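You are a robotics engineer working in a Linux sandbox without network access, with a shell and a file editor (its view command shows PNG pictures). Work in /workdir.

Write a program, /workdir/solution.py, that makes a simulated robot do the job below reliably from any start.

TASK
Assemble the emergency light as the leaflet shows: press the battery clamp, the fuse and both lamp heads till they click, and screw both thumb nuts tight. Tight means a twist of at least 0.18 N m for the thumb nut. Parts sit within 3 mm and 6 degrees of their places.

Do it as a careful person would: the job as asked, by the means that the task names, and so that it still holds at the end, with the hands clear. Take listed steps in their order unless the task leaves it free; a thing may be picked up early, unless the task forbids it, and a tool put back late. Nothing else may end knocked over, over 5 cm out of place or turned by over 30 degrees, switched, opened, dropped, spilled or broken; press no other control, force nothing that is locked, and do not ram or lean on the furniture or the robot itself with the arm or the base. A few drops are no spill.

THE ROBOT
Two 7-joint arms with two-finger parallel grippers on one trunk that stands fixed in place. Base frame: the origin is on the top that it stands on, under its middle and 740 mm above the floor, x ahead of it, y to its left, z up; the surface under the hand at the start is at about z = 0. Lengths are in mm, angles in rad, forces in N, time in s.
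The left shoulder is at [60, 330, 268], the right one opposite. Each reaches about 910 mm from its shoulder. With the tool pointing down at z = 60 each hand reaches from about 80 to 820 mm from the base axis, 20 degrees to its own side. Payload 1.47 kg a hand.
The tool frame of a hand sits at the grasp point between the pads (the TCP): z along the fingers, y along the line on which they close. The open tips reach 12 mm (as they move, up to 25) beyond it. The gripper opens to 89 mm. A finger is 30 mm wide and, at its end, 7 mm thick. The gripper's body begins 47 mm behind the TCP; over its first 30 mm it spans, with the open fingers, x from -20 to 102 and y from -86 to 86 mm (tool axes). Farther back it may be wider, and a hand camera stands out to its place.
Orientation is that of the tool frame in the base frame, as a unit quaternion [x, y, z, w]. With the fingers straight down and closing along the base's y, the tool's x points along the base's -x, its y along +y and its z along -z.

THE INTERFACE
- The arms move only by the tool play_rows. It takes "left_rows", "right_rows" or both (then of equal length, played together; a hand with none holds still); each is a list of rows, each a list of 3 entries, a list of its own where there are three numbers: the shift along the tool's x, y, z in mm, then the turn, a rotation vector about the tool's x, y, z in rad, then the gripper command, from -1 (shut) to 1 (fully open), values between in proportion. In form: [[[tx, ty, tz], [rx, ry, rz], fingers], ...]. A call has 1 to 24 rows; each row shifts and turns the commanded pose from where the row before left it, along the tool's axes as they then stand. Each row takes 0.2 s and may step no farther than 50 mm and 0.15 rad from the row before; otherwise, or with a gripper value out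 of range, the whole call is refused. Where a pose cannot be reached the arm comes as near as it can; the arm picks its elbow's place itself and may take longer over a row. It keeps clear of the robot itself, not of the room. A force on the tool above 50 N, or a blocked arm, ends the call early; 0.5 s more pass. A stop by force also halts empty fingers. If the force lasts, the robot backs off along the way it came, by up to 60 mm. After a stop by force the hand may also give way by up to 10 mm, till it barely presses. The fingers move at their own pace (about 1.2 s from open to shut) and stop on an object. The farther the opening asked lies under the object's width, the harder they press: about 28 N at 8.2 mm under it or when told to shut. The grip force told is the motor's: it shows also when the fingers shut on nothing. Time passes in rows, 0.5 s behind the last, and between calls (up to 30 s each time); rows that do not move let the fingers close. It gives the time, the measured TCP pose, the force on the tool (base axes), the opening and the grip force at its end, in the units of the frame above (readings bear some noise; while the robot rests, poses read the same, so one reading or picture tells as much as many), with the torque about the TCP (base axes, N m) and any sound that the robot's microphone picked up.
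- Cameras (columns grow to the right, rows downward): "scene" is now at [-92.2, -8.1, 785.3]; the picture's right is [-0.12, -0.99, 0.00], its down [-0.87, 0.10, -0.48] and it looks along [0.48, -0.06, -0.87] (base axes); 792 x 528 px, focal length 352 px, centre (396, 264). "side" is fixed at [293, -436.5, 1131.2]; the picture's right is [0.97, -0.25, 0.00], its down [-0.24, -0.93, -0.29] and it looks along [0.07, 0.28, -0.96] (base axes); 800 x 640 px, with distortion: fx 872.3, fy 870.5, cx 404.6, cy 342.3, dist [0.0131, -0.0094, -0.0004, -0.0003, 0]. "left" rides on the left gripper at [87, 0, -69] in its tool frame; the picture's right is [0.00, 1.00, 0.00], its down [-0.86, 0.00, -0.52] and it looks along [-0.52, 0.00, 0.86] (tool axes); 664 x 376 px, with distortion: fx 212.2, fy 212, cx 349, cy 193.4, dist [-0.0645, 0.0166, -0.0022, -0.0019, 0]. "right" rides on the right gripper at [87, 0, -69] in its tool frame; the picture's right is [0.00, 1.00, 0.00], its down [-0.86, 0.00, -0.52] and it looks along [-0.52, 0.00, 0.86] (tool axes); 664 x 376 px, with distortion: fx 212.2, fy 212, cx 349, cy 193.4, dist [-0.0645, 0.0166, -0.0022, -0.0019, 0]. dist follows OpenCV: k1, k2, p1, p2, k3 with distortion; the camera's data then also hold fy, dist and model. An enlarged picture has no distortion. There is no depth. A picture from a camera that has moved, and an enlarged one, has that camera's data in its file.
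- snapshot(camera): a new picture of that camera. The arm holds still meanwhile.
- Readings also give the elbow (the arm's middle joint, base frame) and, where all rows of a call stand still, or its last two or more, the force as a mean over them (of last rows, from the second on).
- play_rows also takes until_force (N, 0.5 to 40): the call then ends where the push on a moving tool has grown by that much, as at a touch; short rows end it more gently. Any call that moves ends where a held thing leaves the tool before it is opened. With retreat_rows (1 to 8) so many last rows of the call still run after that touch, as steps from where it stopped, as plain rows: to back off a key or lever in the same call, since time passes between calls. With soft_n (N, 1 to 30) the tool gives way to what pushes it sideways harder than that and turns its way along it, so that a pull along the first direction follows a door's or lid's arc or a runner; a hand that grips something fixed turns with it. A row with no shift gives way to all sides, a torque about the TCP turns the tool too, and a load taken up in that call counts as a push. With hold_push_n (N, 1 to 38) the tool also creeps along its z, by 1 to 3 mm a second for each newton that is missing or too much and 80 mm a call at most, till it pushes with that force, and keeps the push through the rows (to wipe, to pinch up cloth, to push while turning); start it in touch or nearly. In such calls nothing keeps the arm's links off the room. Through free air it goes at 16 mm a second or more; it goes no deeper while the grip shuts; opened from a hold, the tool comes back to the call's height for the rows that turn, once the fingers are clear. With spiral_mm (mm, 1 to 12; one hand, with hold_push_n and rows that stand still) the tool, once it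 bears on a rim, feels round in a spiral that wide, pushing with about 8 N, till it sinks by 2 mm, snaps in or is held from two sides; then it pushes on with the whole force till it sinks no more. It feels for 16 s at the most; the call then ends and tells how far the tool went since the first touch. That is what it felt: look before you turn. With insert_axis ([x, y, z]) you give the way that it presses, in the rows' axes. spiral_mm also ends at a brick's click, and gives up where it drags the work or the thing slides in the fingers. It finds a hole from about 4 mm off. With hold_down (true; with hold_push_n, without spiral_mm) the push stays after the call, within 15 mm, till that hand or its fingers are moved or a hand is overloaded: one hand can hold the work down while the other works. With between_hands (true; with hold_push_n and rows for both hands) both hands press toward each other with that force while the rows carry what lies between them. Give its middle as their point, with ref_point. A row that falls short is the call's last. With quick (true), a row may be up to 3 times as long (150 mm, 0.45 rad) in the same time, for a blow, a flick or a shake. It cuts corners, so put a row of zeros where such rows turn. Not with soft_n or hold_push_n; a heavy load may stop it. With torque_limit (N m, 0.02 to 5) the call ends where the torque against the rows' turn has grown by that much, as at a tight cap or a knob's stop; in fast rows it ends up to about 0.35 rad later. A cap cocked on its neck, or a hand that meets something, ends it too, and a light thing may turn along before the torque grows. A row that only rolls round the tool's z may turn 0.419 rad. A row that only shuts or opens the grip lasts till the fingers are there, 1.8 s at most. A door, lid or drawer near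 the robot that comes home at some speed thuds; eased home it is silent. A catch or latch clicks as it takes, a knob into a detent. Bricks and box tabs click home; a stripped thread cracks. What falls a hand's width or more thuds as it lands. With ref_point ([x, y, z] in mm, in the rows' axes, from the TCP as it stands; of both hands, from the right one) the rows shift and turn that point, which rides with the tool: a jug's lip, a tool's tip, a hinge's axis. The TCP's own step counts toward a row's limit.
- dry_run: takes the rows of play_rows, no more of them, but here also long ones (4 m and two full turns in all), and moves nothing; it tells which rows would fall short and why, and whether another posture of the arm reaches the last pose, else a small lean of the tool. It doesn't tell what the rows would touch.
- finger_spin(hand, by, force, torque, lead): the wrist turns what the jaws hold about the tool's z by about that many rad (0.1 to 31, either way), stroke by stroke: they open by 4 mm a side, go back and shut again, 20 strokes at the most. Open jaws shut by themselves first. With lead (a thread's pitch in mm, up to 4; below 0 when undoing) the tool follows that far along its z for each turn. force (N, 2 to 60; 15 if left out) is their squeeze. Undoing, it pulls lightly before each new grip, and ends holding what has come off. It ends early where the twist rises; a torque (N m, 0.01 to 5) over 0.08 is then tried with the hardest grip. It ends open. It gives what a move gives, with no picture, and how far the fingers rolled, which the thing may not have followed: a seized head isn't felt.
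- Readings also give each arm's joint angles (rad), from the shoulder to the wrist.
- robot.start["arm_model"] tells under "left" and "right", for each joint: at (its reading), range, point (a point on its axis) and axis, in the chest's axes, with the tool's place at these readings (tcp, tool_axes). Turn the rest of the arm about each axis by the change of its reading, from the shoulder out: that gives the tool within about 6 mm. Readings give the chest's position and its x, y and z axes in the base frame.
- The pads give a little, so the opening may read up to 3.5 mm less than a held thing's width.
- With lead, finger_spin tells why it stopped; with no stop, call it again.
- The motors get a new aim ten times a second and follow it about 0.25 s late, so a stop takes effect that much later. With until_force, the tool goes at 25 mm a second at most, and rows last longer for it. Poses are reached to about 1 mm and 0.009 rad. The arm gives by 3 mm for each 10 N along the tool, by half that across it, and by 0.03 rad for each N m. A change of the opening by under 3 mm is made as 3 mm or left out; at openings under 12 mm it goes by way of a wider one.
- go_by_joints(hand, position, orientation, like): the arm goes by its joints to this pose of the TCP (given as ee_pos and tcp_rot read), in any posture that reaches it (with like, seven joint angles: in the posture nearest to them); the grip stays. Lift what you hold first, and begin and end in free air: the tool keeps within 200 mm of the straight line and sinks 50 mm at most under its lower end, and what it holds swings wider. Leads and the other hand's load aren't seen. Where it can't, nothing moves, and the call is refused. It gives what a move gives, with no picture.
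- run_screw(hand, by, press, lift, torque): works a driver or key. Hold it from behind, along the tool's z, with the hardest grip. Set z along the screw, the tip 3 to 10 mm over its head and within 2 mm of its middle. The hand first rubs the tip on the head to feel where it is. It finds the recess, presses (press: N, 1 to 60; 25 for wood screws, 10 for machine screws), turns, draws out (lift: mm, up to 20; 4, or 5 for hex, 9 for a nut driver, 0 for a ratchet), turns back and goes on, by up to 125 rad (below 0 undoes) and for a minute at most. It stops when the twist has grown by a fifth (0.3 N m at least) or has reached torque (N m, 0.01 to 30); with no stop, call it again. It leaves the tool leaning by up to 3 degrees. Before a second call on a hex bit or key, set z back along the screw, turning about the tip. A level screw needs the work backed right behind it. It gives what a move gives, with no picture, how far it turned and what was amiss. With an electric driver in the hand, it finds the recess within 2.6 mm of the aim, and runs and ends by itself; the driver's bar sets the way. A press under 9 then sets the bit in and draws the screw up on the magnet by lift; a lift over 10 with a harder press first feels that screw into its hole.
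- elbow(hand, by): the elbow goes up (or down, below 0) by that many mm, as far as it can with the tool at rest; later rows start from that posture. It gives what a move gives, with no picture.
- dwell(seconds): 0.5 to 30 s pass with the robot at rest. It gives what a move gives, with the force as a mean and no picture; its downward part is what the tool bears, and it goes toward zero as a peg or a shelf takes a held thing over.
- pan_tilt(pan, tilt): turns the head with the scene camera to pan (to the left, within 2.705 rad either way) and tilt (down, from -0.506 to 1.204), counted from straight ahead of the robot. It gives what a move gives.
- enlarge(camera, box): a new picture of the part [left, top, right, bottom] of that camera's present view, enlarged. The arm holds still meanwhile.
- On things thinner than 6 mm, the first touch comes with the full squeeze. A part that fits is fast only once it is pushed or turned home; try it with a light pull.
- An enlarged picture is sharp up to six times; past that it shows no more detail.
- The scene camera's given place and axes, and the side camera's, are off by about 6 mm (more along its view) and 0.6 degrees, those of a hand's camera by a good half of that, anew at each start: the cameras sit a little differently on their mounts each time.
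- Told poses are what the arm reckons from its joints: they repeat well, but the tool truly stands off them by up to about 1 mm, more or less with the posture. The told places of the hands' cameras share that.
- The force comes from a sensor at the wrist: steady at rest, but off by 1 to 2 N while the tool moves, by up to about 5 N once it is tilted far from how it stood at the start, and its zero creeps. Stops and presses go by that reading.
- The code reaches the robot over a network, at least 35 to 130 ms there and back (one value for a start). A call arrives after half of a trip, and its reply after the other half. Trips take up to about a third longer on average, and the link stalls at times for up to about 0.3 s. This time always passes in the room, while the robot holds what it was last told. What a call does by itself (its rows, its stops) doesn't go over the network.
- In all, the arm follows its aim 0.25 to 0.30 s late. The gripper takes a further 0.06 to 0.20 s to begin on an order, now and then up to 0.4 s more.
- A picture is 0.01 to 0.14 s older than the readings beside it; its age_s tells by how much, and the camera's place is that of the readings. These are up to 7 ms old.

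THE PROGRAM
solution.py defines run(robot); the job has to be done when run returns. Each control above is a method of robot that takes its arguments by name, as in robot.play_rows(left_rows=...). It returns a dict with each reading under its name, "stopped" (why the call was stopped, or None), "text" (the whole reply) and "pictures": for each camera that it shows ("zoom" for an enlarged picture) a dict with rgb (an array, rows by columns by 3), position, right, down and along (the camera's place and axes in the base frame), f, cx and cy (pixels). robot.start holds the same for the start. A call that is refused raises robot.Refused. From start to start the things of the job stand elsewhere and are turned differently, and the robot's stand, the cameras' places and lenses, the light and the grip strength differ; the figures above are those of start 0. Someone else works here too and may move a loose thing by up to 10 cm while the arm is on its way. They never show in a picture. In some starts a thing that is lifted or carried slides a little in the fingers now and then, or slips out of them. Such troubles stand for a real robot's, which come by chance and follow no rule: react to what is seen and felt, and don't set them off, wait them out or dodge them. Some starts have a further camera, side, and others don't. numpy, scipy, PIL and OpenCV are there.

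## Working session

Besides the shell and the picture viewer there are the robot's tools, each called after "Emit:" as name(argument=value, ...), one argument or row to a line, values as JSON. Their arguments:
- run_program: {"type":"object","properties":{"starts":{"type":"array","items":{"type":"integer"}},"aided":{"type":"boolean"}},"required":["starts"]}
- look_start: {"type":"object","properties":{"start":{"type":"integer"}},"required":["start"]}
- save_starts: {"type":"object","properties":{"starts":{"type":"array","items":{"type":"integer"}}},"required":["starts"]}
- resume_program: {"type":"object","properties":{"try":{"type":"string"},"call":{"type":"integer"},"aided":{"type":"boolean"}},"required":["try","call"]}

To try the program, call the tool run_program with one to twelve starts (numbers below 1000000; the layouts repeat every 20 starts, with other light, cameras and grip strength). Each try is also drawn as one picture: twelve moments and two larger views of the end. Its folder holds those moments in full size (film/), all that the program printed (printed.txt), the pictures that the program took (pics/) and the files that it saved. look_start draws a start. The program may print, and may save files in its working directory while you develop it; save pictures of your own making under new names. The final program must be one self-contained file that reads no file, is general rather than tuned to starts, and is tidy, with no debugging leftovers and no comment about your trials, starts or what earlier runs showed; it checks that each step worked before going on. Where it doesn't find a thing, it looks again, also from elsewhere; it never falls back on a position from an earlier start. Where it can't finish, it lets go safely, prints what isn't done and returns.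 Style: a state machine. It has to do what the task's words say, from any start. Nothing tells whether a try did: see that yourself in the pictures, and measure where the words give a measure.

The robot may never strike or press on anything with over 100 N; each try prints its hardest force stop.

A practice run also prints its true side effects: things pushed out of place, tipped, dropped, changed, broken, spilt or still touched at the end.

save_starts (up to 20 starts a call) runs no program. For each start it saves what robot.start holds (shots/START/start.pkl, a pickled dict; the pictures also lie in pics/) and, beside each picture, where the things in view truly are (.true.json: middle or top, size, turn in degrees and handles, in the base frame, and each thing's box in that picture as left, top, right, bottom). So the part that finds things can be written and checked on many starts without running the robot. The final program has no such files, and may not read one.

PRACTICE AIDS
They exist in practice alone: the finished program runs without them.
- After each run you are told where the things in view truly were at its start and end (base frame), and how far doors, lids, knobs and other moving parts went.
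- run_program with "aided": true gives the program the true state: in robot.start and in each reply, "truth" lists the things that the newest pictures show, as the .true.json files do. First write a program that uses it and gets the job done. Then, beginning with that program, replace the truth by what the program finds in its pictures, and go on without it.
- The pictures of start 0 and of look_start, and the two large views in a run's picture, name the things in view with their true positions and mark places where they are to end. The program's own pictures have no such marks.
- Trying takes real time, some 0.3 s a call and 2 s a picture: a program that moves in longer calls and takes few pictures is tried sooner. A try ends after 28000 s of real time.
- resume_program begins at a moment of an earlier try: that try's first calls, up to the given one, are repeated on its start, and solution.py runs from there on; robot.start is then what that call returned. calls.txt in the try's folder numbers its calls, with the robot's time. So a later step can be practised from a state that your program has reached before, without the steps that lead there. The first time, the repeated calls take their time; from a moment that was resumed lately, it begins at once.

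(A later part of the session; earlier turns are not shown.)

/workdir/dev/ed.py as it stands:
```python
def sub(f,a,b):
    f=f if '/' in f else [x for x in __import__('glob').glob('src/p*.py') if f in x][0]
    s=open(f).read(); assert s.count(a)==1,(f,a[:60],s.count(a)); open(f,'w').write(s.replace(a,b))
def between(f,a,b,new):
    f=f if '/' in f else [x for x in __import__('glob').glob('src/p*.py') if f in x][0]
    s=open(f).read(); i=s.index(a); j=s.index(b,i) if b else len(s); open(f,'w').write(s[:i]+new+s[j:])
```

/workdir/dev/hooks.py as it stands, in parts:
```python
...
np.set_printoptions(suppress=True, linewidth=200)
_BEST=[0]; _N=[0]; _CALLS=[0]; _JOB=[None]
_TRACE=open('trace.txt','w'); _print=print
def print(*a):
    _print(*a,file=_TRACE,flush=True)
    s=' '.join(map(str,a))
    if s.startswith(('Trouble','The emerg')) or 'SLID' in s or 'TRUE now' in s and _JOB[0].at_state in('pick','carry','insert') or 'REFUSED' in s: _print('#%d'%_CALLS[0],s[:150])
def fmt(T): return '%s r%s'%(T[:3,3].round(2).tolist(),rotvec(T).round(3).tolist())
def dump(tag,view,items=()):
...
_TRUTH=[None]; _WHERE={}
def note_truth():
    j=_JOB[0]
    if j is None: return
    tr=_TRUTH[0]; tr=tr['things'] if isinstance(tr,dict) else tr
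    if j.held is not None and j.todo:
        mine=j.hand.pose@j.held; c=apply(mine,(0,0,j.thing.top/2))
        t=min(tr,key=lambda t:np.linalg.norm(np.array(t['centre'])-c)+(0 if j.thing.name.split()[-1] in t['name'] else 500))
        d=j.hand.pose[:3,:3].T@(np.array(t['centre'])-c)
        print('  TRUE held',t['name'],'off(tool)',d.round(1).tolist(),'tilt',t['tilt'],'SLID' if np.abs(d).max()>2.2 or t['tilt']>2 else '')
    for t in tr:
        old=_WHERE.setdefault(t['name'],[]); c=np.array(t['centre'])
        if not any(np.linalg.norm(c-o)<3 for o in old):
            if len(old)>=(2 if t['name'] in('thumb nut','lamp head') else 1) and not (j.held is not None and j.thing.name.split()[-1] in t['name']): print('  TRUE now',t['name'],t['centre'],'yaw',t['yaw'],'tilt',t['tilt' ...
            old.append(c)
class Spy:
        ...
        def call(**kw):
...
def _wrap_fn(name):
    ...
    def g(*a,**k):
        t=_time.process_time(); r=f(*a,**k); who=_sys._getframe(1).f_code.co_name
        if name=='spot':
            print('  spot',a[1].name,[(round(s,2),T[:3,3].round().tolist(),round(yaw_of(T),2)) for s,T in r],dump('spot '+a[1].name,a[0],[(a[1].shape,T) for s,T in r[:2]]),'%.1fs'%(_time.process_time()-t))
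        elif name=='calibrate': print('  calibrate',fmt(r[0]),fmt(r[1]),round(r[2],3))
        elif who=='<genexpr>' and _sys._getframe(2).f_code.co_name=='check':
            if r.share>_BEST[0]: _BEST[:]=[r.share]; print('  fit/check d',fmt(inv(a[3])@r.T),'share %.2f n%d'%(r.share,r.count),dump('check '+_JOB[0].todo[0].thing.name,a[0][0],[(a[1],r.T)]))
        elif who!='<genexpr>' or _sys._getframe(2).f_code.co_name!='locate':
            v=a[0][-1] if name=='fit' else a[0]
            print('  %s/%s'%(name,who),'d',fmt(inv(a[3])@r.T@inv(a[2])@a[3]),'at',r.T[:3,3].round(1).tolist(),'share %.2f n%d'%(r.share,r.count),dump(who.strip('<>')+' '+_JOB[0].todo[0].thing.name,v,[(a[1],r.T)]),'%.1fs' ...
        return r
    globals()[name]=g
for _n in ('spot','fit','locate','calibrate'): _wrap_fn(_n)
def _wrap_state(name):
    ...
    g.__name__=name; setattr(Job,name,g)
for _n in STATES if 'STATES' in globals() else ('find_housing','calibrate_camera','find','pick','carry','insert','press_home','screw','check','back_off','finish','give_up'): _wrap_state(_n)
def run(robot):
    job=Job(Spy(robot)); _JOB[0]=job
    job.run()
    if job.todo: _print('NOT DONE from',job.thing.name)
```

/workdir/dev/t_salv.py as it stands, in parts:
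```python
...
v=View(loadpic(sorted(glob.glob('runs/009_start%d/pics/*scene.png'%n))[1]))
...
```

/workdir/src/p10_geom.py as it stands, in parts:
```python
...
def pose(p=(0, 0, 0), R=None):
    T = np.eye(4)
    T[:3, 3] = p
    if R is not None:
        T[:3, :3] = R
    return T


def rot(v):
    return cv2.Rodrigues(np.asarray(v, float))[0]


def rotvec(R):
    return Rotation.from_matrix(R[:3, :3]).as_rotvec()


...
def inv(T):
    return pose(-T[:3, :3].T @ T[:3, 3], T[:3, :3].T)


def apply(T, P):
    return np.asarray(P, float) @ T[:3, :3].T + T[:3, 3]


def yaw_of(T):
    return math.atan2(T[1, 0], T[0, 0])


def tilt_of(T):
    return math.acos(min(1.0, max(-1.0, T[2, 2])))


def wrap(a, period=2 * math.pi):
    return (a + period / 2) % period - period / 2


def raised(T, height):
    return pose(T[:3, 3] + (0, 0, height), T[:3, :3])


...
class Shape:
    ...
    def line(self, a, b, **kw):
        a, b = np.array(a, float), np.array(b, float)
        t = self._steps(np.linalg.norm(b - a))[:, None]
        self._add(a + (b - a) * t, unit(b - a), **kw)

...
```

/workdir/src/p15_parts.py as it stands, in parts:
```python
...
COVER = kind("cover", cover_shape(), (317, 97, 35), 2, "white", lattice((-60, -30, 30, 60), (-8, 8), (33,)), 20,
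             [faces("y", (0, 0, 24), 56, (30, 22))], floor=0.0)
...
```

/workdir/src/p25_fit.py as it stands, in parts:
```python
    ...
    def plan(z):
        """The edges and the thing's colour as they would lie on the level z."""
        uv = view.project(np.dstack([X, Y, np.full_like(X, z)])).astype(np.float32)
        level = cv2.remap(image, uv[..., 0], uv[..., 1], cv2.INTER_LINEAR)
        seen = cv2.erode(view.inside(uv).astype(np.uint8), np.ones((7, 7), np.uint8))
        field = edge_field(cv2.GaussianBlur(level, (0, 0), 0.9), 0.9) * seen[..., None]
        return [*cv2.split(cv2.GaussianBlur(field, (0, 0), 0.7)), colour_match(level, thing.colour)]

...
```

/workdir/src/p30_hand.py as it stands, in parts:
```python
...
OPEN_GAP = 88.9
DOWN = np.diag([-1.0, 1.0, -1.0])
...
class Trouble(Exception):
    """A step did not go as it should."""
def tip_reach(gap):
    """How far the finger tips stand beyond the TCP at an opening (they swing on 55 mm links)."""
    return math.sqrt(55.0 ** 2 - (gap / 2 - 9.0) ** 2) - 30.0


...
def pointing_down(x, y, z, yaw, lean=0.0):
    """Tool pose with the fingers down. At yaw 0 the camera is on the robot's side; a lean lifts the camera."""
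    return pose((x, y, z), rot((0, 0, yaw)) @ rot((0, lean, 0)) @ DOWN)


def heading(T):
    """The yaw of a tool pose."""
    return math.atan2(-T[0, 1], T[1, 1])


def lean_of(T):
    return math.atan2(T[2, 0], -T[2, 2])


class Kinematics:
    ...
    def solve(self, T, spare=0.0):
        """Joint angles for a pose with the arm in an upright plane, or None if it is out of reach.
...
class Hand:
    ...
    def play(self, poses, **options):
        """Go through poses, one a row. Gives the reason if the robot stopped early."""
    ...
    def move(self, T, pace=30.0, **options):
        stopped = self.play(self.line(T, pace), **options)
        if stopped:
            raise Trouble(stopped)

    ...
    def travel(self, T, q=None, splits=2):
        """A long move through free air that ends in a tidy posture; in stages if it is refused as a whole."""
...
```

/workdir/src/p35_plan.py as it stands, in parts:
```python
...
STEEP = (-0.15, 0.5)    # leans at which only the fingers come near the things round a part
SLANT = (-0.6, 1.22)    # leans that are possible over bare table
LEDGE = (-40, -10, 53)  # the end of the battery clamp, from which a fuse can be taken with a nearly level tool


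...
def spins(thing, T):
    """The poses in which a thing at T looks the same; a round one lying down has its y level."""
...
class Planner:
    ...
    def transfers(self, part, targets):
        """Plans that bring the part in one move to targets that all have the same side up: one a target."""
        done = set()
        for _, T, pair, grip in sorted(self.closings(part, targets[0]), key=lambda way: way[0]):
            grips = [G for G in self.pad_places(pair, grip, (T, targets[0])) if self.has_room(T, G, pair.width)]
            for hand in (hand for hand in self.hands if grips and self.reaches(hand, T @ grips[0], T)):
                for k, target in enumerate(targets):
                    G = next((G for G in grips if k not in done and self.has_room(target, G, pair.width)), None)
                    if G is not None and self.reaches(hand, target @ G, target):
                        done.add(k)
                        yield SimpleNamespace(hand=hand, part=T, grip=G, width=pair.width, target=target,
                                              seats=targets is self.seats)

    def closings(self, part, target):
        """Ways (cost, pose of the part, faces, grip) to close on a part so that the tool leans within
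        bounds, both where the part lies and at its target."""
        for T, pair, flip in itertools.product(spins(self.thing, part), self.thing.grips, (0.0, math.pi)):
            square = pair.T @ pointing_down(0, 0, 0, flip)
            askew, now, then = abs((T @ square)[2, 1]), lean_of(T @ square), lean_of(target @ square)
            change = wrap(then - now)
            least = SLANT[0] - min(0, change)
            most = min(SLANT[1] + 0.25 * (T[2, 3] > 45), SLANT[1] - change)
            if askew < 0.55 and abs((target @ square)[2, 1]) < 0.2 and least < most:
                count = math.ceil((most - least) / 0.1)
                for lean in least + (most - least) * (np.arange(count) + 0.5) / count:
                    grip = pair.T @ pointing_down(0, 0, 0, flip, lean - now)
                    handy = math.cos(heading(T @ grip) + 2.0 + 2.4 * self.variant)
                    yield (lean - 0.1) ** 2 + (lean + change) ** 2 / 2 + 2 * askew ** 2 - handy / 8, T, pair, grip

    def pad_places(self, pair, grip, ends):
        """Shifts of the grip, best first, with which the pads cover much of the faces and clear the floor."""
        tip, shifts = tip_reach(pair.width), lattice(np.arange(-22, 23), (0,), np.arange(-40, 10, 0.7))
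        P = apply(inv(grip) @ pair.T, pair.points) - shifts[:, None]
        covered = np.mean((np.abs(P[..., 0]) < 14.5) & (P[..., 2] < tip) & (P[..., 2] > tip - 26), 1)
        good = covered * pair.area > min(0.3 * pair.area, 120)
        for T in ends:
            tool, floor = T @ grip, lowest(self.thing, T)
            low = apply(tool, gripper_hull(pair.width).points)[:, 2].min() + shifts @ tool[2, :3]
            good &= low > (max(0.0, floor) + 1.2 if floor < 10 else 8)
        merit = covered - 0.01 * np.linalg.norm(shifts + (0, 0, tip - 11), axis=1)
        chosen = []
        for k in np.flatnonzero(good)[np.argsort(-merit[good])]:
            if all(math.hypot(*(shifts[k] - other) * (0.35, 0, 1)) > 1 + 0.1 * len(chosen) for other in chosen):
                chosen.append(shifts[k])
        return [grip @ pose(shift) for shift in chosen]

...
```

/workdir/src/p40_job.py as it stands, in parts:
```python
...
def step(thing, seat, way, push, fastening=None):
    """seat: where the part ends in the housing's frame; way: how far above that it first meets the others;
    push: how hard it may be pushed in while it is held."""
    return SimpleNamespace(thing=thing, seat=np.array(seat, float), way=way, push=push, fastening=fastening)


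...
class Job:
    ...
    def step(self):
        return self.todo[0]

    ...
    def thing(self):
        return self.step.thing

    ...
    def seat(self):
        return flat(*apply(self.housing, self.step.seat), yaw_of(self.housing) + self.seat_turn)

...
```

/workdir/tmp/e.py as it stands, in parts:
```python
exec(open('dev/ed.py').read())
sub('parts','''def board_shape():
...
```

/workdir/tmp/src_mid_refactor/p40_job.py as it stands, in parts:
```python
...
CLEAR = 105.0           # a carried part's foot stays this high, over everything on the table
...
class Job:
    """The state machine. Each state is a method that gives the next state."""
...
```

```bash
cd /workdir && python3 - <<'EOF'
exec(open('dev/ed.py').read())
sub('plan','''SLANT = (-0.6, 1.22)    # leans that are possible over bare table
''','''SLANT = (-0.6, 1.22)    # leans that are possible over bare table
SEATING = (-0.45, 0.65)  # leans at which a part can be pushed in
''')
sub('plan','sorted(self.closings(part, targets[0]), key=lambda way: way[0]):','sorted(self.closings(part, targets), key=lambda way: way[0]):')
between('plan','    def closings(','    def pad_places(','''    def closings(self, part, targets):
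        """Ways (cost, pose of the part, faces, grip) to close on a part so that the tool leans within
        bounds, both where the part lies and at the targets."""
        (low, high), care = (SEATING, 12.0) if targets is self.seats else (SLANT, 0.5)
        for T, pair, flip in itertools.product(spins(self.thing, part), self.thing.grips, (0.0, math.pi)):
            now, then = (end @ pair.T @ pointing_down(0, 0, 0, flip) for end in (T, targets[0]))
            change = wrap(lean_of(then) - lean_of(now))
            least, most = max(SLANT[0], low - change), min(SLANT[1] + 0.23 * (T[2, 3] > 45), high - change)
            if abs(now[2, 1]) < 0.55 and abs(then[2, 1]) < 0.2 and least < most:
                margin = min(0.06, (most - least) / 2)
                for lean in np.unique(np.clip(np.arange(-0.6, 1.5, 0.15), least + margin, most - margin).round(3)):
                    grip = pair.T @ pointing_down(0, 0, 0, flip, lean - lean_of(now))
                    handy = math.cos(heading(T @ grip) + 2.0 + 2.4 * self.variant)
                    yield lean ** 2 + care * (lean + change) ** 2 + 2 * now[2, 1] ** 2 - handy / 8, T, pair, grip

''')
sub('plan','''        covered = np.mean((np.abs(P[..., 0]) < 14.5) & (P[..., 2] < tip) & (P[..., 2] > tip - 26), 1)
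        good = covered * pair.area > min(0.3 * pair.area, 120)
''','''        covered = (np.abs(P[..., 0]) < 14.5) & (P[..., 2] < tip) & (P[..., 2] > tip - 26)
        good = covered.mean(1) > min(0.3, 120 / pair.area)
''')
sub('plan','''        merit = covered - 0.01 * np.linalg.norm(shifts + (0, 0, tip - 11), axis=1)
''','''        merit = np.mean(covered * (1 - np.abs(P[..., 0]) / 30), 1) - 0.005 * np.abs(shifts[:, 2] + tip - 11)
''')
EOF
python3 - <<'EOF'
import re
s=open('/workdir/dev/hooks.py').read()
s=s.replace("""        if name=='spot':
            print('  spot',a[1].name,[(round(s,2),T[:3,3].round().tolist(),round(yaw_of(T),2)) for s,T in r],dump('spot '+a[1].name,a[0],[(a[1].shape,T) for s,T in r[:2]]),'%.1fs'%(_time.process_time()-t))
""","""        if name=='spot':
            print('  spot',a[1].name,[(round(s,2),apply(T,a[1].middle).round().tolist(),round(tilt_of(T),1)) for s,T in r[:4]],dump('spot '+a[1].name,a[0],[(a[2],T) for s,T in r[:2]]),'%.1fs'%(_time.process_time()-t))
        elif name=='recognise':
            c=apply(r[1],a[1].middle); tr=_TRUTH[0] or []; tr=tr['things'] if isinstance(tr,dict) else tr
            near=[(x['centre'],x['tilt'],x['yaw']) for x in tr if a[1].name.split()[-1] in x['name'] and np.linalg.norm(c-x['centre'])<70]
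            print('  recognise',a[1].name,len(a[0]),'sure %.2f'%r[0],c.round(1).tolist(),'up',r[1][2,:3].round(2).tolist(),'tilt %.0f'%math.degrees(tilt_of(r[1])),'true',near,dump('recog '+a[1].name,a[0][-1],[(a[1].whole,r[1])]),'%.1fs'%(_time.process_time()-t))
            _pickle.dump(dict(name=a[1].name,true=near,housing=_JOB[0].housing,left=len(_JOB[0].todo),guess=[T for _,T in a[2][:1]],views=[dict(png=cv2.imencode('.png',v.rgb)[1],T=v.T,f=v.f,c=v.c,dist=v.dist,tool=v.tool,gap=_JOB[0].hand.gap) for v in a[0]]),open('recog%03d.pk'%_N[0],'wb'))
        elif who=='refined': pass
""")
s=s.replace("for _n in ('spot','fit','locate','calibrate')","for _n in ('spot','fit','locate','calibrate','recognise')")
s=s.replace("('find_housing','calibrate_camera','find','pick','carry','insert','press_home','screw','check','back_off','finish','give_up')","('find_housing','calibrate_camera','find','pick','carry','insert','press_home','screw','check','back_off','finish','search','inspect','salvage','set_aside')")
s=s.replace("    if j.held is not None and j.todo:\n        mine=j.hand.pose@j.held; c=apply(mine,(0,0,j.thing.top/2))","    if j.held is not None and j.todo:\n        mine=j.plan.hand.pose@j.held; c=apply(mine,(0,0,j.thing.top/2))")
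s=s.replace("def run(robot):","""_adopt=Job.adopt
def adopt(self,p):
    a,b=p.part@p.grip,p.target@p.grip
    print('  plan',p.hand.side,'w',p.width,'pick lean %.2f head %.1f'%(lean_of(a),heading(a)),'put lean %.2f head %.1f'%(lean_of(b),heading(b)),'up',p.target[2,:3].round(2),'at',p.target[:3,3].round(),'seat' if p.seats else '','tips',apply(p.grip,(0,0,tip_reach(p.width))).round(1))
    return _adopt(self,p)
Job.adopt=adopt
def run(robot):""")
s=s.replace("if s.startswith(('Trouble','The emerg')) or 'SLID' in s or 'TRUE now' in s and _JOB[0].at_state in('pick','carry','insert') or 'REFUSED' in s:","if _LOUD[0] and (s.startswith(('Trouble','The emerg')) or 'SLID' in s or 'TRUE now' in s and _JOB[0].at_state in('pick','carry','insert') or 'REFUSED' in s):")
s=s.replace("_BEST=[0];","_LOUD=[True]; _BEST=[0];")
open('/workdir/dev/hooks.py','w').write(s)
EOF
cat > dev/dropexp.py <<'EOF'

# ======== experiment: drop parts and let the program recover
import random as _random
_LOUD[0]=False
def run(robot):
    job=Job(Spy(robot)); _JOB[0]=job
    rng=_random.Random(int(abs(robot.start['left_ee_pos'][0]*10+robot.start['pictures']['scene']['position'][0]*100)))
    carry=job.carry; seen=set(); log=[]
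    def drop():
        k=10-len(job.todo)
        if k in seen: return carry()
        seen.add(k)
        if rng.random()>DROP_SHARE[k]: return carry()
        th,hand=job.thing,job.hand; phase=rng.choice(['lift','travel','travel','tilted','tilted','seat'] if th is not COVER else ['lift','seat'])
        def letgo(): hand.fingers=2*max(12.5,job.plan.width+5)/OPEN_GAP-1
        top=raised(hand.aim,CLEAR-(hand.aim@job.held)[2,3]); over=raised(job.goal,CLEAR-job.seat[2,3])
        if phase=='travel' and abs(wrap(heading(top)-heading(over)))>2: phase='tilted'
        if phase=='lift':
            hand.move(raised(hand.aim,rng.uniform(40,100))); letgo(); hand.play([hand.aim])
        elif phase=='travel':
            hand.move(top); way=hand.line(over,30.); n=rng.randrange(1,max(2,len(way)-5)); rows=[]; way=[hand.aim]+way
            for i,(a,b) in enumerate(zip(way,way[1:])):
                if i==n: letgo()
                s=inv(a)@b; rows.append([s[:3,3].tolist(),rotvec(s).tolist(),hand.fingers])
            rows=rows[:min(24,n+4)]; hand.call('play_rows',**{hand.side+'_rows':rows}); hand.aim=hand.pose
        elif phase=='tilted':
            hand.move(top); u=rng.random(); p=top[:3,3]*(1-u)+over[:3,3]*u; p[0]=min(p[0],430) if p[1]<-80 else p[0]
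            for _ in range(30):
                T=pose(p,rot((0,0,rng.uniform(-3,3)))@rot((rng.uniform(0.4,0.9),0,0))@rot((0,0,rng.uniform(-3,3)))@DOWN)
                if hand.arm.solve(T,1) is not None and lean_of(T)>-0.3: break
            hand.travel(T); letgo(); hand.play([hand.aim])
        else:
            hand.move(top); hand.travel(over); hand.move(raised(over,-rng.uniform(0,1)**2*(CLEAR-job.seat[2,3]-job.step.way-12))); letgo(); hand.play([hand.aim])
        log.append('%s:%s'%(th.name.split()[-1],phase)); print('DROP',th.name,phase,(hand.pose@job.held)[:3,3].round())
        raise Trouble('dropped')
    drop.__name__='carry'; job.carry=drop
    job.run()
    _print(' '.join(log), 'NOT DONE from '+job.thing.name if job.todo else 'DONE')
DROP_SHARE=[.7,.7,.7,.7,.7,.3,.5,.5,.5,.5]
EOF
(timeout 400 python3 dev/t_salv.py 0 1 2 4 5 6 8 > tmp/a.txt & timeout 400 python3 dev/t_salv.py 3 > tmp/b.txt; wait; cat tmp/a.txt tmp/b.txt | cut -c6-150 | sed 's/  */ /g; s/head [-0-9.]*//g; s/at \[[^]]*\]//')
```

```text
ry (1, 0, 0)
right w 24 pick lean 0.00  put lean 0.00  up [1. 0. 0.]  tips [-10.8 0. 22. ] 3s
right w 24 pick lean -0.54  put lean 1.03  up [0. 0. 1.]  tips [-8.3 0. 14.7] 1s
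ry (0, 1, 0)
right w 56 pick lean 0.00  put lean 0.00  up [0. 1. 0.]  tips [ -0. -10.3 22. ] 1s
right w 56 pick lean -0.54  put lean 1.03  up [0. 0. 1.]  tips [-0. -2.6 15.8] 1s
ry (0, 0, -1)
right w 24 pick lean 0.00  put lean -0.00  up [ 0. 0. -1.]  tips [-0. 0. 32.8] 4s
right w 24 pick lean -0.54  put lean 1.03  up [1. 0. 0.]  tips [-7.3 0. 30.3] 1s
right w 24 pick lean -0.54  put lean 1.03  up [0. 0. 1.]  tips [-8.3 0. 14.7] 1s
ry clamp (1, 0, 0)
right w 33 pick lean 0.00  put lean 0.00  up [1. 0. 0.]  tips [-6.2 0. 21. ] 1s
right w 33 pick lean -0.54  put lean 1.03  up [0. 0. 1.]  tips [ 1. 0. 16.9] 0s
ry clamp (0, 1, 0)
right w 16 pick lean 0.00  put lean 0.00  up [0. 1. 0.]  tips [ -0. -12.3 25. ] 1s
right w 16 pick lean -0.54  put lean 1.03  up [0. 0. 1.]  tips [-0. -7.2 17.2] 1s
ry clamp (0, 0, -1)
right w 33 pick lean 0.00  put lean -0.00  up [ 0. 0. -1.]  tips [-0. 0. 30.] 1s
right w 33 pick lean -0.54  put lean 1.03  up [1. 0. 0.]  tips [ 6.3 0. 22.2] 1s
right w 33 pick lean -0.54  put lean 1.03  up [0. 0. 1.]  tips [ 1. 0. 16.9] 0s
er board (0.3, 0.4, 0.86)
right w 26 pick lean 0.15  put lean -0.29  up [0. 0. 1.]  tips [-0. 11.9 16.8] 1s
er board (0, 0, -1)
right w 56 pick lean -0.00  put lean -0.00  up [ 0. 0. -1.]  tips [-0. 5. 12.] 3s
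right w 56 pick lean -0.45  put lean 0.97  up [ 0. -0.99 -0.15]  tips [ 0. 8. 11.8] 1s
right w 26 pick lean -0.55  put lean 1.17  up [0. 0. 1.]  tips [ 0. 12.6 23.2] 0s
er board (0, 0.37, -0.93)
right w 56 pick lean -0.00  put lean -0.00  up [ 0. 0.37 -0.93]  tips [-0. 0.9 11.2] 2s
right w 56 pick lean -0.59  put lean 1.21  up [ 0. -0.99 -0.15]  tips [-0. -7.7 3.5] 1s
right w 26 pick lean -0.55  put lean 1.17  up [0. 0. 1.]  tips [ 0. 12.6 23.2] 0s
er board (0, -0.99, -0.14)
right w 26 pick lean -0.00  put lean -0.01  up [ 0. -0.99 -0.15]  tips [ 0. 19.4 31.2] 1s
right w 26 pick lean -0.55  put lean 1.17  up [0. 0. 1.]  tips [ 0. 12.6 23.2] 1s
plunger (1, 0, 0)
right w 12 pick lean 0.00  put lean 0.00  up [1. 0. 0.]  tips [-4.5 0. 34. ] 2s
right w 12 pick lean 1.17  put lean -0.40  up [0. 0. 1.]  seat tips [ 9.2 -0. 19.9] 0s
 (0.1, 0.1, 1)
right w 56 pick lean 0.15  put lean 0.05  up [0. 0. 1.]  seat tips [-1.4 0. 12.2] 1s
 nut (0, 0, -1)
right w 25 pick lean 0.00  put lean -0.00  up [ 0. 0. -1.]  tips [-0. 0. 12.8] 2s
right w 25 pick lean 1.16  put lean -0.41  up [1. 0. 0.]  tips [-4.7 0. -1. ] 1s
right w 25 pick lean -0.54  put lean 1.03  up [0. 0. 1.]  tips [-2.7 0. 14.4] 1s
 nut (1, 0, 0)
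right w 25 pick lean 0.00  put lean 0.00  up [1. 0. 0.]  tips [-10.8 0. 9. ] 1s
right w 25 pick lean -0.54  put lean 1.03  up [0. 0. 1.]  tips [-2.7 0. 14.4] 1s
(0.9, 0, 0.44)
right w 52 pick lean -0.15  put lean 0.30  up [1. 0. 0.]  tips [-10.5 0. 46.2] 5s
right w 52 pick lean 1.17  put lean -0.40  up [0. 0. 1.]  seat tips [-4.3 0. 39.4] 1s
(0, 0, -1)
right w 20 pick lean -0.41  put lean 1.16  up [1. 0. 0.]  tips [-10.6 0. 14.8] 1s
right w 52 pick lean 1.17  put lean -0.40  up [0. 0. 1.]  seat tips [ 1.2 -0. 37. ] 1s
(0, 1, 0)
right w 19 pick lean 0.00  put lean 0.00  up [0. 1. 0.]  tips [-0. -1.1 14. ] 1s
right w 19 pick lean 1.39  put lean -0.18  up [0. 0. 1.]  seat tips [ 0. 7.5 10.8] 1s
(0, -1, 0)
right w 19 pick lean -0.00  put lean -0.00  up [ 0. -1. 0.]  tips [ 0. 1.1 14. ] 12s
right w 19 pick lean 1.20  put lean -0.37  up [0. 0. 1.]  seat tips [ 0. 9.3 13. ] 3s
(1, 0, 0)
right w 5 pick lean 0.00  put lean 0.00  up [1. 0. 0.]  tips [-7.7 0. 14. ] 6s
right w 5 pick lean 1.35  put lean -0.22  up [0. 0. 1.]  seat tips [12.5 -0. 10.5] 2s
(0, 0, -1)
right w 5 pick lean 0.00  put lean -0.00  up [ 0. 0. -1.]  tips [-0. 0. 18.9] 7s
left w 5 pick lean -0.54  put lean 1.03  up [1. 0. 0.]  tips [ 4.5 0. 14.3] 6s
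right w 5 pick lean 1.35  put lean -0.22  up [0. 0. 1.]  seat tips [12.5 -0. 10.5] 2s
```

```bash
cd /workdir && ls && cat build.sh && wc -l src/*.py dev/*.py && cat src/p00_head.py src/p10_geom.py src/p15_parts.py
```

```text
build.sh
dev
pics
runs
shots
solution.py
src
start0
tmp
#!/bin/bash
cd /workdir
if [ "$1" = final ]; then cat src/p*.py > solution.py; else cat src/p*.py dev/hooks.py "$@" > solution.py; fi
python3 -c "import ast;ast.parse(open('/workdir/solution.py').read())" && wc -l solution.py
    12 src/p00_head.py
   203 src/p10_geom.py
   176 src/p15_parts.py
   142 src/p20_view.py
   261 src/p25_fit.py
   246 src/p30_hand.py
   156 src/p35_plan.py
   525 src/p40_job.py
    56 dev/adjust.py
    93 dev/base.py
    36 dev/cam.py
    39 dev/dropexp.py
     7 dev/drops.py
     6 dev/ed.py
    90 dev/exp1.py
    20 dev/exp_tip.py
    70 dev/geo_house.py
    53 dev/geo_parts.py
   102 dev/hooks.py
    33 dev/lib.py
    14 dev/shares.py
     9 dev/sheet.py
    22 dev/t_mount.py
    25 dev/t_plan.py
    15 dev/t_reach.py
    17 dev/t_recog.py
    22 dev/t_salv.py
     9 dev/t_spot.py
    18 dev/t_track.py
    33 dev/tri1.py
  2510 total
import functools
import itertools
import math
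import re
from types import SimpleNamespace

import cv2
import numpy as np
from scipy.optimize import least_squares
from scipy.spatial.transform import Rotation


# ---------------------------------------------------------------- geometry

SKY = np.array([0.0, 0.0, 5000.0])


def pose(p=(0, 0, 0), R=None):
    T = np.eye(4)
    T[:3, 3] = p
    if R is not None:
        T[:3, :3] = R
    return T


def rot(v):
    return cv2.Rodrigues(np.asarray(v, float))[0]


def rotvec(R):
    return Rotation.from_matrix(R[:3, :3]).as_rotvec()


def flat(x, y, z, yaw=0.0):
    """Pose of something upright."""
    return pose((x, y, z), rot((0, 0, yaw)))


def twist(v):
    """Pose from a shift (first three numbers) and a rotation vector."""
    return pose(v[:3], rot(v[3:6]))


def inv(T):
    return pose(-T[:3, :3].T @ T[:3, 3], T[:3, :3].T)


def apply(T, P):
    return np.asarray(P, float) @ T[:3, :3].T + T[:3, 3]


def yaw_of(T):
    return math.atan2(T[1, 0], T[0, 0])


def tilt_of(T):
    return math.acos(min(1.0, max(-1.0, T[2, 2])))


def wrap(a, period=2 * math.pi):
    return (a + period / 2) % period - period / 2


def raised(T, height):
    return pose(T[:3, 3] + (0, 0, height), T[:3, :3])


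def corners(T, sx, sy, z0, z1):
    return apply(T, lattice((-sx / 2, sx / 2), (-sy / 2, sy / 2), (z0, z1)))


def lattice(xs, ys, zs):
    return np.array(list(itertools.product(xs, ys, zs)), float)


def unit(v):
    return v / np.maximum(np.linalg.norm(v, axis=-1, keepdims=True), 1e-9)


class Shape:
    """Edge samples of a rigid thing, and the solids that can hide edges."""

    def __init__(self, spacing=2.0):
        self.spacing = spacing
        self.rows, self.boxes, self.drums = [], [], []

    def _add(self, points, tangents, radius=0.0, side=0.0, n1=(0, 0, 0), n2=(0, 0, 0), weight=1.0):
        row = np.zeros((len(points), 15))
        row[:, :3], row[:, 3:6] = points, tangents
        row[:, 6], row[:, 7], row[:, 8:11], row[:, 11:14], row[:, 14] = radius, side, n1, n2, weight
        self.rows.append(row)

    def _steps(self, length, least=3):
        n = max(least, int(round(length / self.spacing)))
        return (np.arange(n) + 0.5) / n

    def line(self, a, b, **kw):
        a, b = np.array(a, float), np.array(b, float)
        t = self._steps(np.linalg.norm(b - a))[:, None]
        self._add(a + (b - a) * t, unit(b - a), **kw)

    def rect(self, x, y, z, sx, sy, **kw):
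        c = [(x - sx / 2, y - sy / 2, z), (x + sx / 2, y - sy / 2, z),
             (x + sx / 2, y + sy / 2, z), (x - sx / 2, y + sy / 2, z)]
        for i in range(4):
            self.line(c[i], c[(i + 1) % 4], **kw)

    def ring(self, x, y, z, r, **kw):
        a = 2 * math.pi * self._steps(2 * math.pi * r, 12)
        zero = np.zeros_like(a)
        self._add(np.stack([x + r * np.cos(a), y + r * np.sin(a), z + zero], 1),
                  np.stack([-np.sin(a), np.cos(a), zero], 1), **kw)

    def solid(self, x, y, z0, z1, sx, sy):
        self.boxes.append(((x - sx / 2, y - sy / 2, z0), (x + sx / 2, y + sy / 2, z1)))

    def box(self, x, y, z0, z1, sx, sy, fillet=0.0, foot=True, weight=1.0):
        self.solid(x, y, z0, z1, sx, sy)
        middle = np.array([x, y, (z0 + z1) / 2])
        half = np.array([sx, sy, z1 - z0]) / 2 - fillet
        axes = np.eye(3)
        for k in range(3):
            i, j = (k + 1) % 3, (k + 2) % 3
            for si, sj in itertools.product((-1, 1), repeat=2):
                n1, n2 = si * axes[i], sj * axes[j]
                if foot or n1[2] + n2[2] >= 0:
                    c = middle + n1 * half[i] + n2 * half[j]
                    self.line(c - axes[k] * half[k], c + axes[k] * half[k],
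                              radius=fillet, n1=n1, n2=n2, weight=weight)

    def drum(self, x, y, z0, z1, r0, r1=None, outline=True, weight=1.0):
        """A cylinder or cone along z, with its two outline edges."""
        r1 = r0 if r1 is None else r1
        self.drums.append((x, y, z0, z1, min(r0, r1)))
        if outline:
            t = self._steps(z1 - z0)
            centres = np.stack([x + 0 * t, y + 0 * t, z0 + (z1 - z0) * t], 1)
            for side in (-1, 1):
                self._add(centres, (0, 0, 1), radius=r0 + (r1 - r0) * t, side=side,
                          n1=((r1 - r0) / (z1 - z0), 0, 0), weight=weight)

    def include(self, other, shift=(0, 0, 0), weight=1.0):
        """Take in another shape, shifted."""
        for row in other.rows:
            row = row.copy()
            row[:, :3] += shift
            row[:, 14] *= weight
            self.rows.append(row)
        self.boxes += [(np.add(lo, shift), np.add(hi, shift)) for lo, hi in other.boxes]
        self.drums += [(x + shift[0], y + shift[1], z0 + shift[2], z1 + shift[2], r)
                       for x, y, z0, z1, r in other.drums]
        return self

    def table(self):
        return np.concatenate(self.rows)

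    def points(self):
        """Points all over the thing."""
        return np.concatenate([self.edges(np.roll(SKY, k))[0] for k in (1, 2)])

    def edges(self, eye):
        """Points, tangents and weights of the edges as seen from eye (in the thing's frame)."""
        e = self.table
        P, T, r, side, weight = e[:, :3].copy(), e[:, 3:6].copy(), e[:, 6], e[:, 7], e[:, 14].copy()
        to_eye = eye - P
        along = np.sum(to_eye * T, 1)
        across = to_eye - along[:, None] * T
        dist = np.maximum(np.linalg.norm(across, axis=1), 1e-6)
        toward = across / dist[:, None]
        sideways = np.cross(T, toward)
        k = np.flatnonzero(side != 0)
        if len(k):
            slope = e[k, 8]
            c = (r[k] + slope * along[k]) / dist[k]
            weight[k[np.abs(c) > 0.95]] = 0
            c = np.clip(c, -0.95, 0.95)
            m = toward[k] * c[:, None] + sideways[k] * (side[k] * np.sqrt(1 - c * c))[:, None]
            P[k] += m * r[k, None]
            T[k] = unit(T[k] + m * slope[:, None])
        k = np.flatnonzero((side == 0) & np.any(e[:, 11:14] != 0, axis=1))
        if len(k):
            n1, n2 = e[k, 8:11], e[k, 11:14]
            f1, f2 = np.sum(n1 * toward[k], 1), np.sum(n2 * toward[k], 1)
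            out = unit(n1 + n2)
            m = sideways[k] * np.sign(np.sum(sideways[k] * out, 1))[:, None]
            crease = (f1 > 0) & (f2 > 0)
            m[crease] = out[crease]
            P[k] += m * r[k, None]
            weight[k[crease]] *= np.where(np.minimum(f1, f2)[crease] > 0.15, 0.4, 0.0)
            weight[k[(f1 <= 0) & (f2 <= 0)]] = 0
        return P, T, weight

    def hides(self, P, eye, grow):
        """Which points lie behind a solid, the solids being grown by so many mm."""
        d = eye - P
        d = np.where(np.abs(d) < 1e-9, 1e-9, d)
        hidden = np.zeros(len(P), bool)
        for lo, hi in self.boxes:
            a, b = (np.array(lo) - grow - P) / d, (np.array(hi) + grow - P) / d
            enter, leave = np.minimum(a, b).max(1), np.maximum(a, b).min(1)
            hidden |= np.maximum(enter, 0) < np.minimum(leave, 1)
        for x, y, z0, z1, r in self.drums:
            o = P[:, :2] - (x, y)
            A, B = np.sum(d[:, :2] ** 2, 1), np.sum(o * d[:, :2], 1)
            disc = B * B - A * (np.sum(o * o, 1) - (r + grow) ** 2)
            root = np.sqrt(np.maximum(disc, 0))
            a, b = (z0 - grow - P[:, 2]) / d[:, 2], (z1 + grow - P[:, 2]) / d[:, 2]
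            enter = np.maximum((-B - root) / A, np.minimum(a, b))
            leave = np.minimum((-B + root) / A, np.maximum(a, b))
            hidden |= (disc > 0) & (np.maximum(enter, 0) < np.minimum(leave, 1))
        return hidden


# ---------------------------------------------------------------- the kit
# Each thing's frame has its origin in the middle of its foot, x along the housing, z up.

WALL_TOP, STUD_X, STUD_TOP, SOCKET_X, SOCKET_TOP = 30.0, 82.0, 74.0, 128.0, 40.0
TRAY_FLOOR = 4.0


def housing_shape():
    s = Shape(3.0)
    s.rect(0, 0, WALL_TOP, 310, 90.15)
    s.rect(0, 0, WALL_TOP, 304, 84.2)
    s.solid(0, 0, 0, 5, 310, 90)
    for k in (-1, 1):
        s.solid(0, k * 43.5, 0, WALL_TOP, 310, 3)
        s.solid(k * 153.5, 0, 0, WALL_TOP, 3, 90)
        s.drum(k * SOCKET_X, 0, 6, SOCKET_TOP - 1, 9.85)
        s.ring(k * SOCKET_X, 0, 6, 9.85, weight=0.5)
        s.ring(k * SOCKET_X, 0, SOCKET_TOP, 7.35, weight=0.5)
        s.drum(k * STUD_X, 0, 6, 60, 2.9, outline=False)
        s.drum(k * STUD_X, 0, 60, STUD_TOP - 1, 2.9, weight=0.5)
        s.ring(k * STUD_X, 0, STUD_TOP, 2.0, weight=0.5)
        s.solid(-40, k * 15.4, 0, 22, 65.8, 3)
        s.solid(-40 + k * 31.4, 0, 0, 22, 3, 33.8)
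        s.ring(41 + k * 21, -19, 12, 4.8)
    s.rect(-40, 0, 22, 65.8, 33.8)
    s.rect(-40, 0, 22, 60.1, 28.1)
    s.rect(-40, 0, 6.1, 65.8, 33.8, weight=0.5)
    s.drum(0, 0, 6, 30, 7.93)
    s.ring(0, 0, 30, 7.93)
    s.ring(0, 0, 30, 5.5)
    s.rect(41, 19, 11.9, 47.8, 6)
    return s


def battery_shape():
    s = Shape(1.5)
    s.box(0, 0, 0, 43.8, 55.75, 23.65, 0.9, weight=0.7)
    for k in (-1, 1):
        s.rect(k * 20, 0, 44.7, 8.2, 6.2, weight=2.5)
    return s


def clamp_shape():
    s = Shape(1.5)
    s.box(0, 0, 28.4, 31.4, 16, 33, 0.6, foot=False)
    for k in (-1, 1):
        s.box(0, k * 14.55, 0, 28.4, 16, 3.9, 0.6)
    return s


def board_shape(whole):
    s = Shape(1.5)
    s.box(0, 0, 0, 2, 55.9, 49.85, foot=whole)
    s.box(0, 12, 2, 27.9, 25.8, 17.9, 0.5, foot=False)
    s.box(0, 12, 6.7, 23.2, 13.4, 21, 1.0, weight=0.3)
    s.box(0, -16, 2, 12.1, 22.6, 10)
    s.rect(0, -16, 12.1, 18.6, 6.1)
    for k in (-1, 1):
        s.ring(k * 21, -19, 2, 2.5)
    return s


def fuse_shape(whole):
    s = Shape(0.6)
    s.box(0, 0, 7, 20.5, 18.9, 5.1, 0.35)
    if whole:
        for k in (-1, 1):
            s.box(k * 4.6, 0, 0, 7, 4.8, 0.8, weight=0.5)
    return s


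def plunger_shape(whole):
    s = Shape(1.0)
    s.drum(0, 0, 14, 45, 5.95)
    s.drum(0, 0, 45, 48, 5.95, 4.2)
    s.ring(0, 0, 48, 4.2, weight=0.6)
    if whole:
        s.ring(0, 0, 14, 5.95)
        s.drum(0, 0, 1, 14, 4.0)
        s.drum(0, 0, 0, 1, 3.2, outline=False)
        s.ring(0, 0, 0, 3.2)
    return s


def cover_shape():
    s = Shape(3.0)
    s.box(0, 0, 0, 9, 317.2, 97.3, foot=False)
    s.box(0, 0, 9, 35, 190, 55.9)
    s.ring(0, 0, 35, 7.05)
    for k in (-1, 1):
        s.ring(k * STUD_X, 0, 35, 3.5)
        s.ring(k * SOCKET_X, 0, 9, 11.05)
    return s


def nut_shape():
    s = Shape(1.0)
    s.ring(0, 0, 14.1, 3.15)
    s.ring(0, 0, 14.1, 11.75, weight=0.5)
    s.drum(0, 0, 4, 13, 12.6, weight=0.5)
    s.ring(0, 0, 4, 12.5, weight=0.4)
    s.drum(0, 0, 0, 4, 6.9)
    s.ring(0, 0, 0, 6.9)
    s.ring(0, 0, 0, 3.15)
    return s


def lamp_shape(whole):
    s = Shape(1.5)
    s.ring(0, 0, 56.1, 26.05)
    s.ring(0, 0, 57.05, 22.45)
    s.ring(0, 0, 58.3, 6.77)
    s.drum(0, 0, 43, 56.1, 26.05)
    s.drum(0, 0, 33, 43, 21, 26, outline=whole)
    s.drum(0, 0, 15, 26, 10, outline=whole)
    if whole:
        s.drum(0, 0, 26, 33, 10, 21)
        s.ring(0, 0, 15, 10)
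        s.drum(0, 0, 1, 15, 5.8)
        s.drum(0, 0, 0, 1, 5.0, outline=False)
        s.ring(0, 0, 0, 5.0, weight=2.0)
    return s


def faces(axis, middle, width, size):
    """A pair of faces that the fingers can close on: across which axis, where, how far apart, how large."""
    turn = {"x": (0, 0, math.pi / 2), "y": (0, 0, 0), "z": (math.pi / 2, 0, 0)}[axis]
    spread = np.linspace(-0.5, 0.5, 9)
    return SimpleNamespace(T=pose(middle, rot(turn)), width=width, area=size[0] * size[1],
                           points=lattice(spread * size[0], (0,), spread * size[1]))


def kind(name, shape, box, turns, colour, core, depth=0.0, grips=(), whole=None, floor=TRAY_FLOOR):
    """A kind of thing. box: its size; turns: how often it looks alike in a full turn (0: round);
    core: points in it that have its colour; depth: how far below its top the finger tips go;
    grips: where it can be gripped, the usual faces first; whole: its shape with the end that is
    hidden as it is laid out; floor: the height at which it is laid out."""
    return SimpleNamespace(name=name, shape=shape, whole=whole or shape, box=box, size=max(box[:2]), top=box[2],
                           middle=np.array([0, 0, box[2] / 2]), turns=turns, colour=colour, core=core,
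                           depth=depth, grips=grips, floor=floor)


def lowest(thing, T):
    return float(apply(T, thing.whole.points)[:, 2].min())


def resting(thing, R, place):
    """The pose of a thing turned by R, with its middle over a place and its lowest point level with it."""
    x, y, _ = R @ thing.middle
    return pose(np.subtract(place, (x, y, lowest(thing, pose(R=R)))), R)


HOUSING = kind("housing", housing_shape(), (310, 90, WALL_TOP), 1, "grey",
               lattice((-105, -50, 40, 100), (-8, 8), (6,)), floor=0.0)
BATTERY = kind("battery", battery_shape(), (56, 24, 44), 2, "black", lattice((-10, 0, 10), (-7, 7), (10, 38)), 22,
               [faces("y", (0, 0, 22), 24, (36, 36)), faces("x", (0, 0, 22), 56, (22, 36))])
CLAMP = kind("battery clamp", clamp_shape(), (16, 33, 31.4), 2, "orange",
             np.r_[lattice((-4, 4), (-11, 0, 11), (30,)), lattice((0,), (-14.5, 14.5), (24,))], 19,
             [faces("y", (0, 0, 21), 33, (16, 20)), faces("x", (0, 0, 25), 16, (32, 12))])
BOARD = kind("charger board", board_shape(False), (56, 50, 28), 1, "green",
             lattice((-25, -16, 16, 25), (-10, -5), (1,)), 15,
             [faces("y", (0, 12, 17), 20.5, (13, 16)), faces("x", (0, 12, 17), 26, (17, 20)),
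              faces("x", (0, 5, 1), 56, (36, 2))], board_shape(True))
FUSE = kind("fuse", fuse_shape(False), (19, 5, 20.5), 2, "blue", lattice((-6, -2, 2, 6), (0,), (18,)), 11.5,
            [faces("y", (0, 0, 14), 5, (19, 13)), faces("x", (0, 0, 14), 19, (5, 13))], fuse_shape(True))
PLUNGER = kind("test plunger", plunger_shape(False), (12, 12, 48), 0, "red", lattice((-2, 2), (-2, 2), (32, 44)), 15,
               [faces("y", (0, 0, 34), 12, (4, 22))], plunger_shape(True), TRAY_FLOOR + 1)
COVER = kind("cover", cover_shape(), (317, 97, 35), 2, "white", lattice((-60, -30, 30, 60), (-8, 8), (33,)), 20,
             [faces("y", (0, 0, 24), 56, (30, 22))], floor=0.0)
NUT = kind("thumb nut", nut_shape(), (26, 26, 14), 0, "black", lattice((-6, 6), (-6, 6), (10,)), 11.5,
           [faces("y", (0, 0, 9), 25, (6, 10))])
LAMP = kind("lamp head", lamp_shape(False), (52, 52, 57), 0, "cream",
            np.r_[lattice((-2, 2), (-2, 2), (56,)), lattice((-17, 17), (-17, 17), (54,))], 22,
            [faces("y", (0, 0, 49.5), 52, (8, 13)), faces("y", (0, 0, 20.5), 20, (4, 10))], lamp_shape(True))
```

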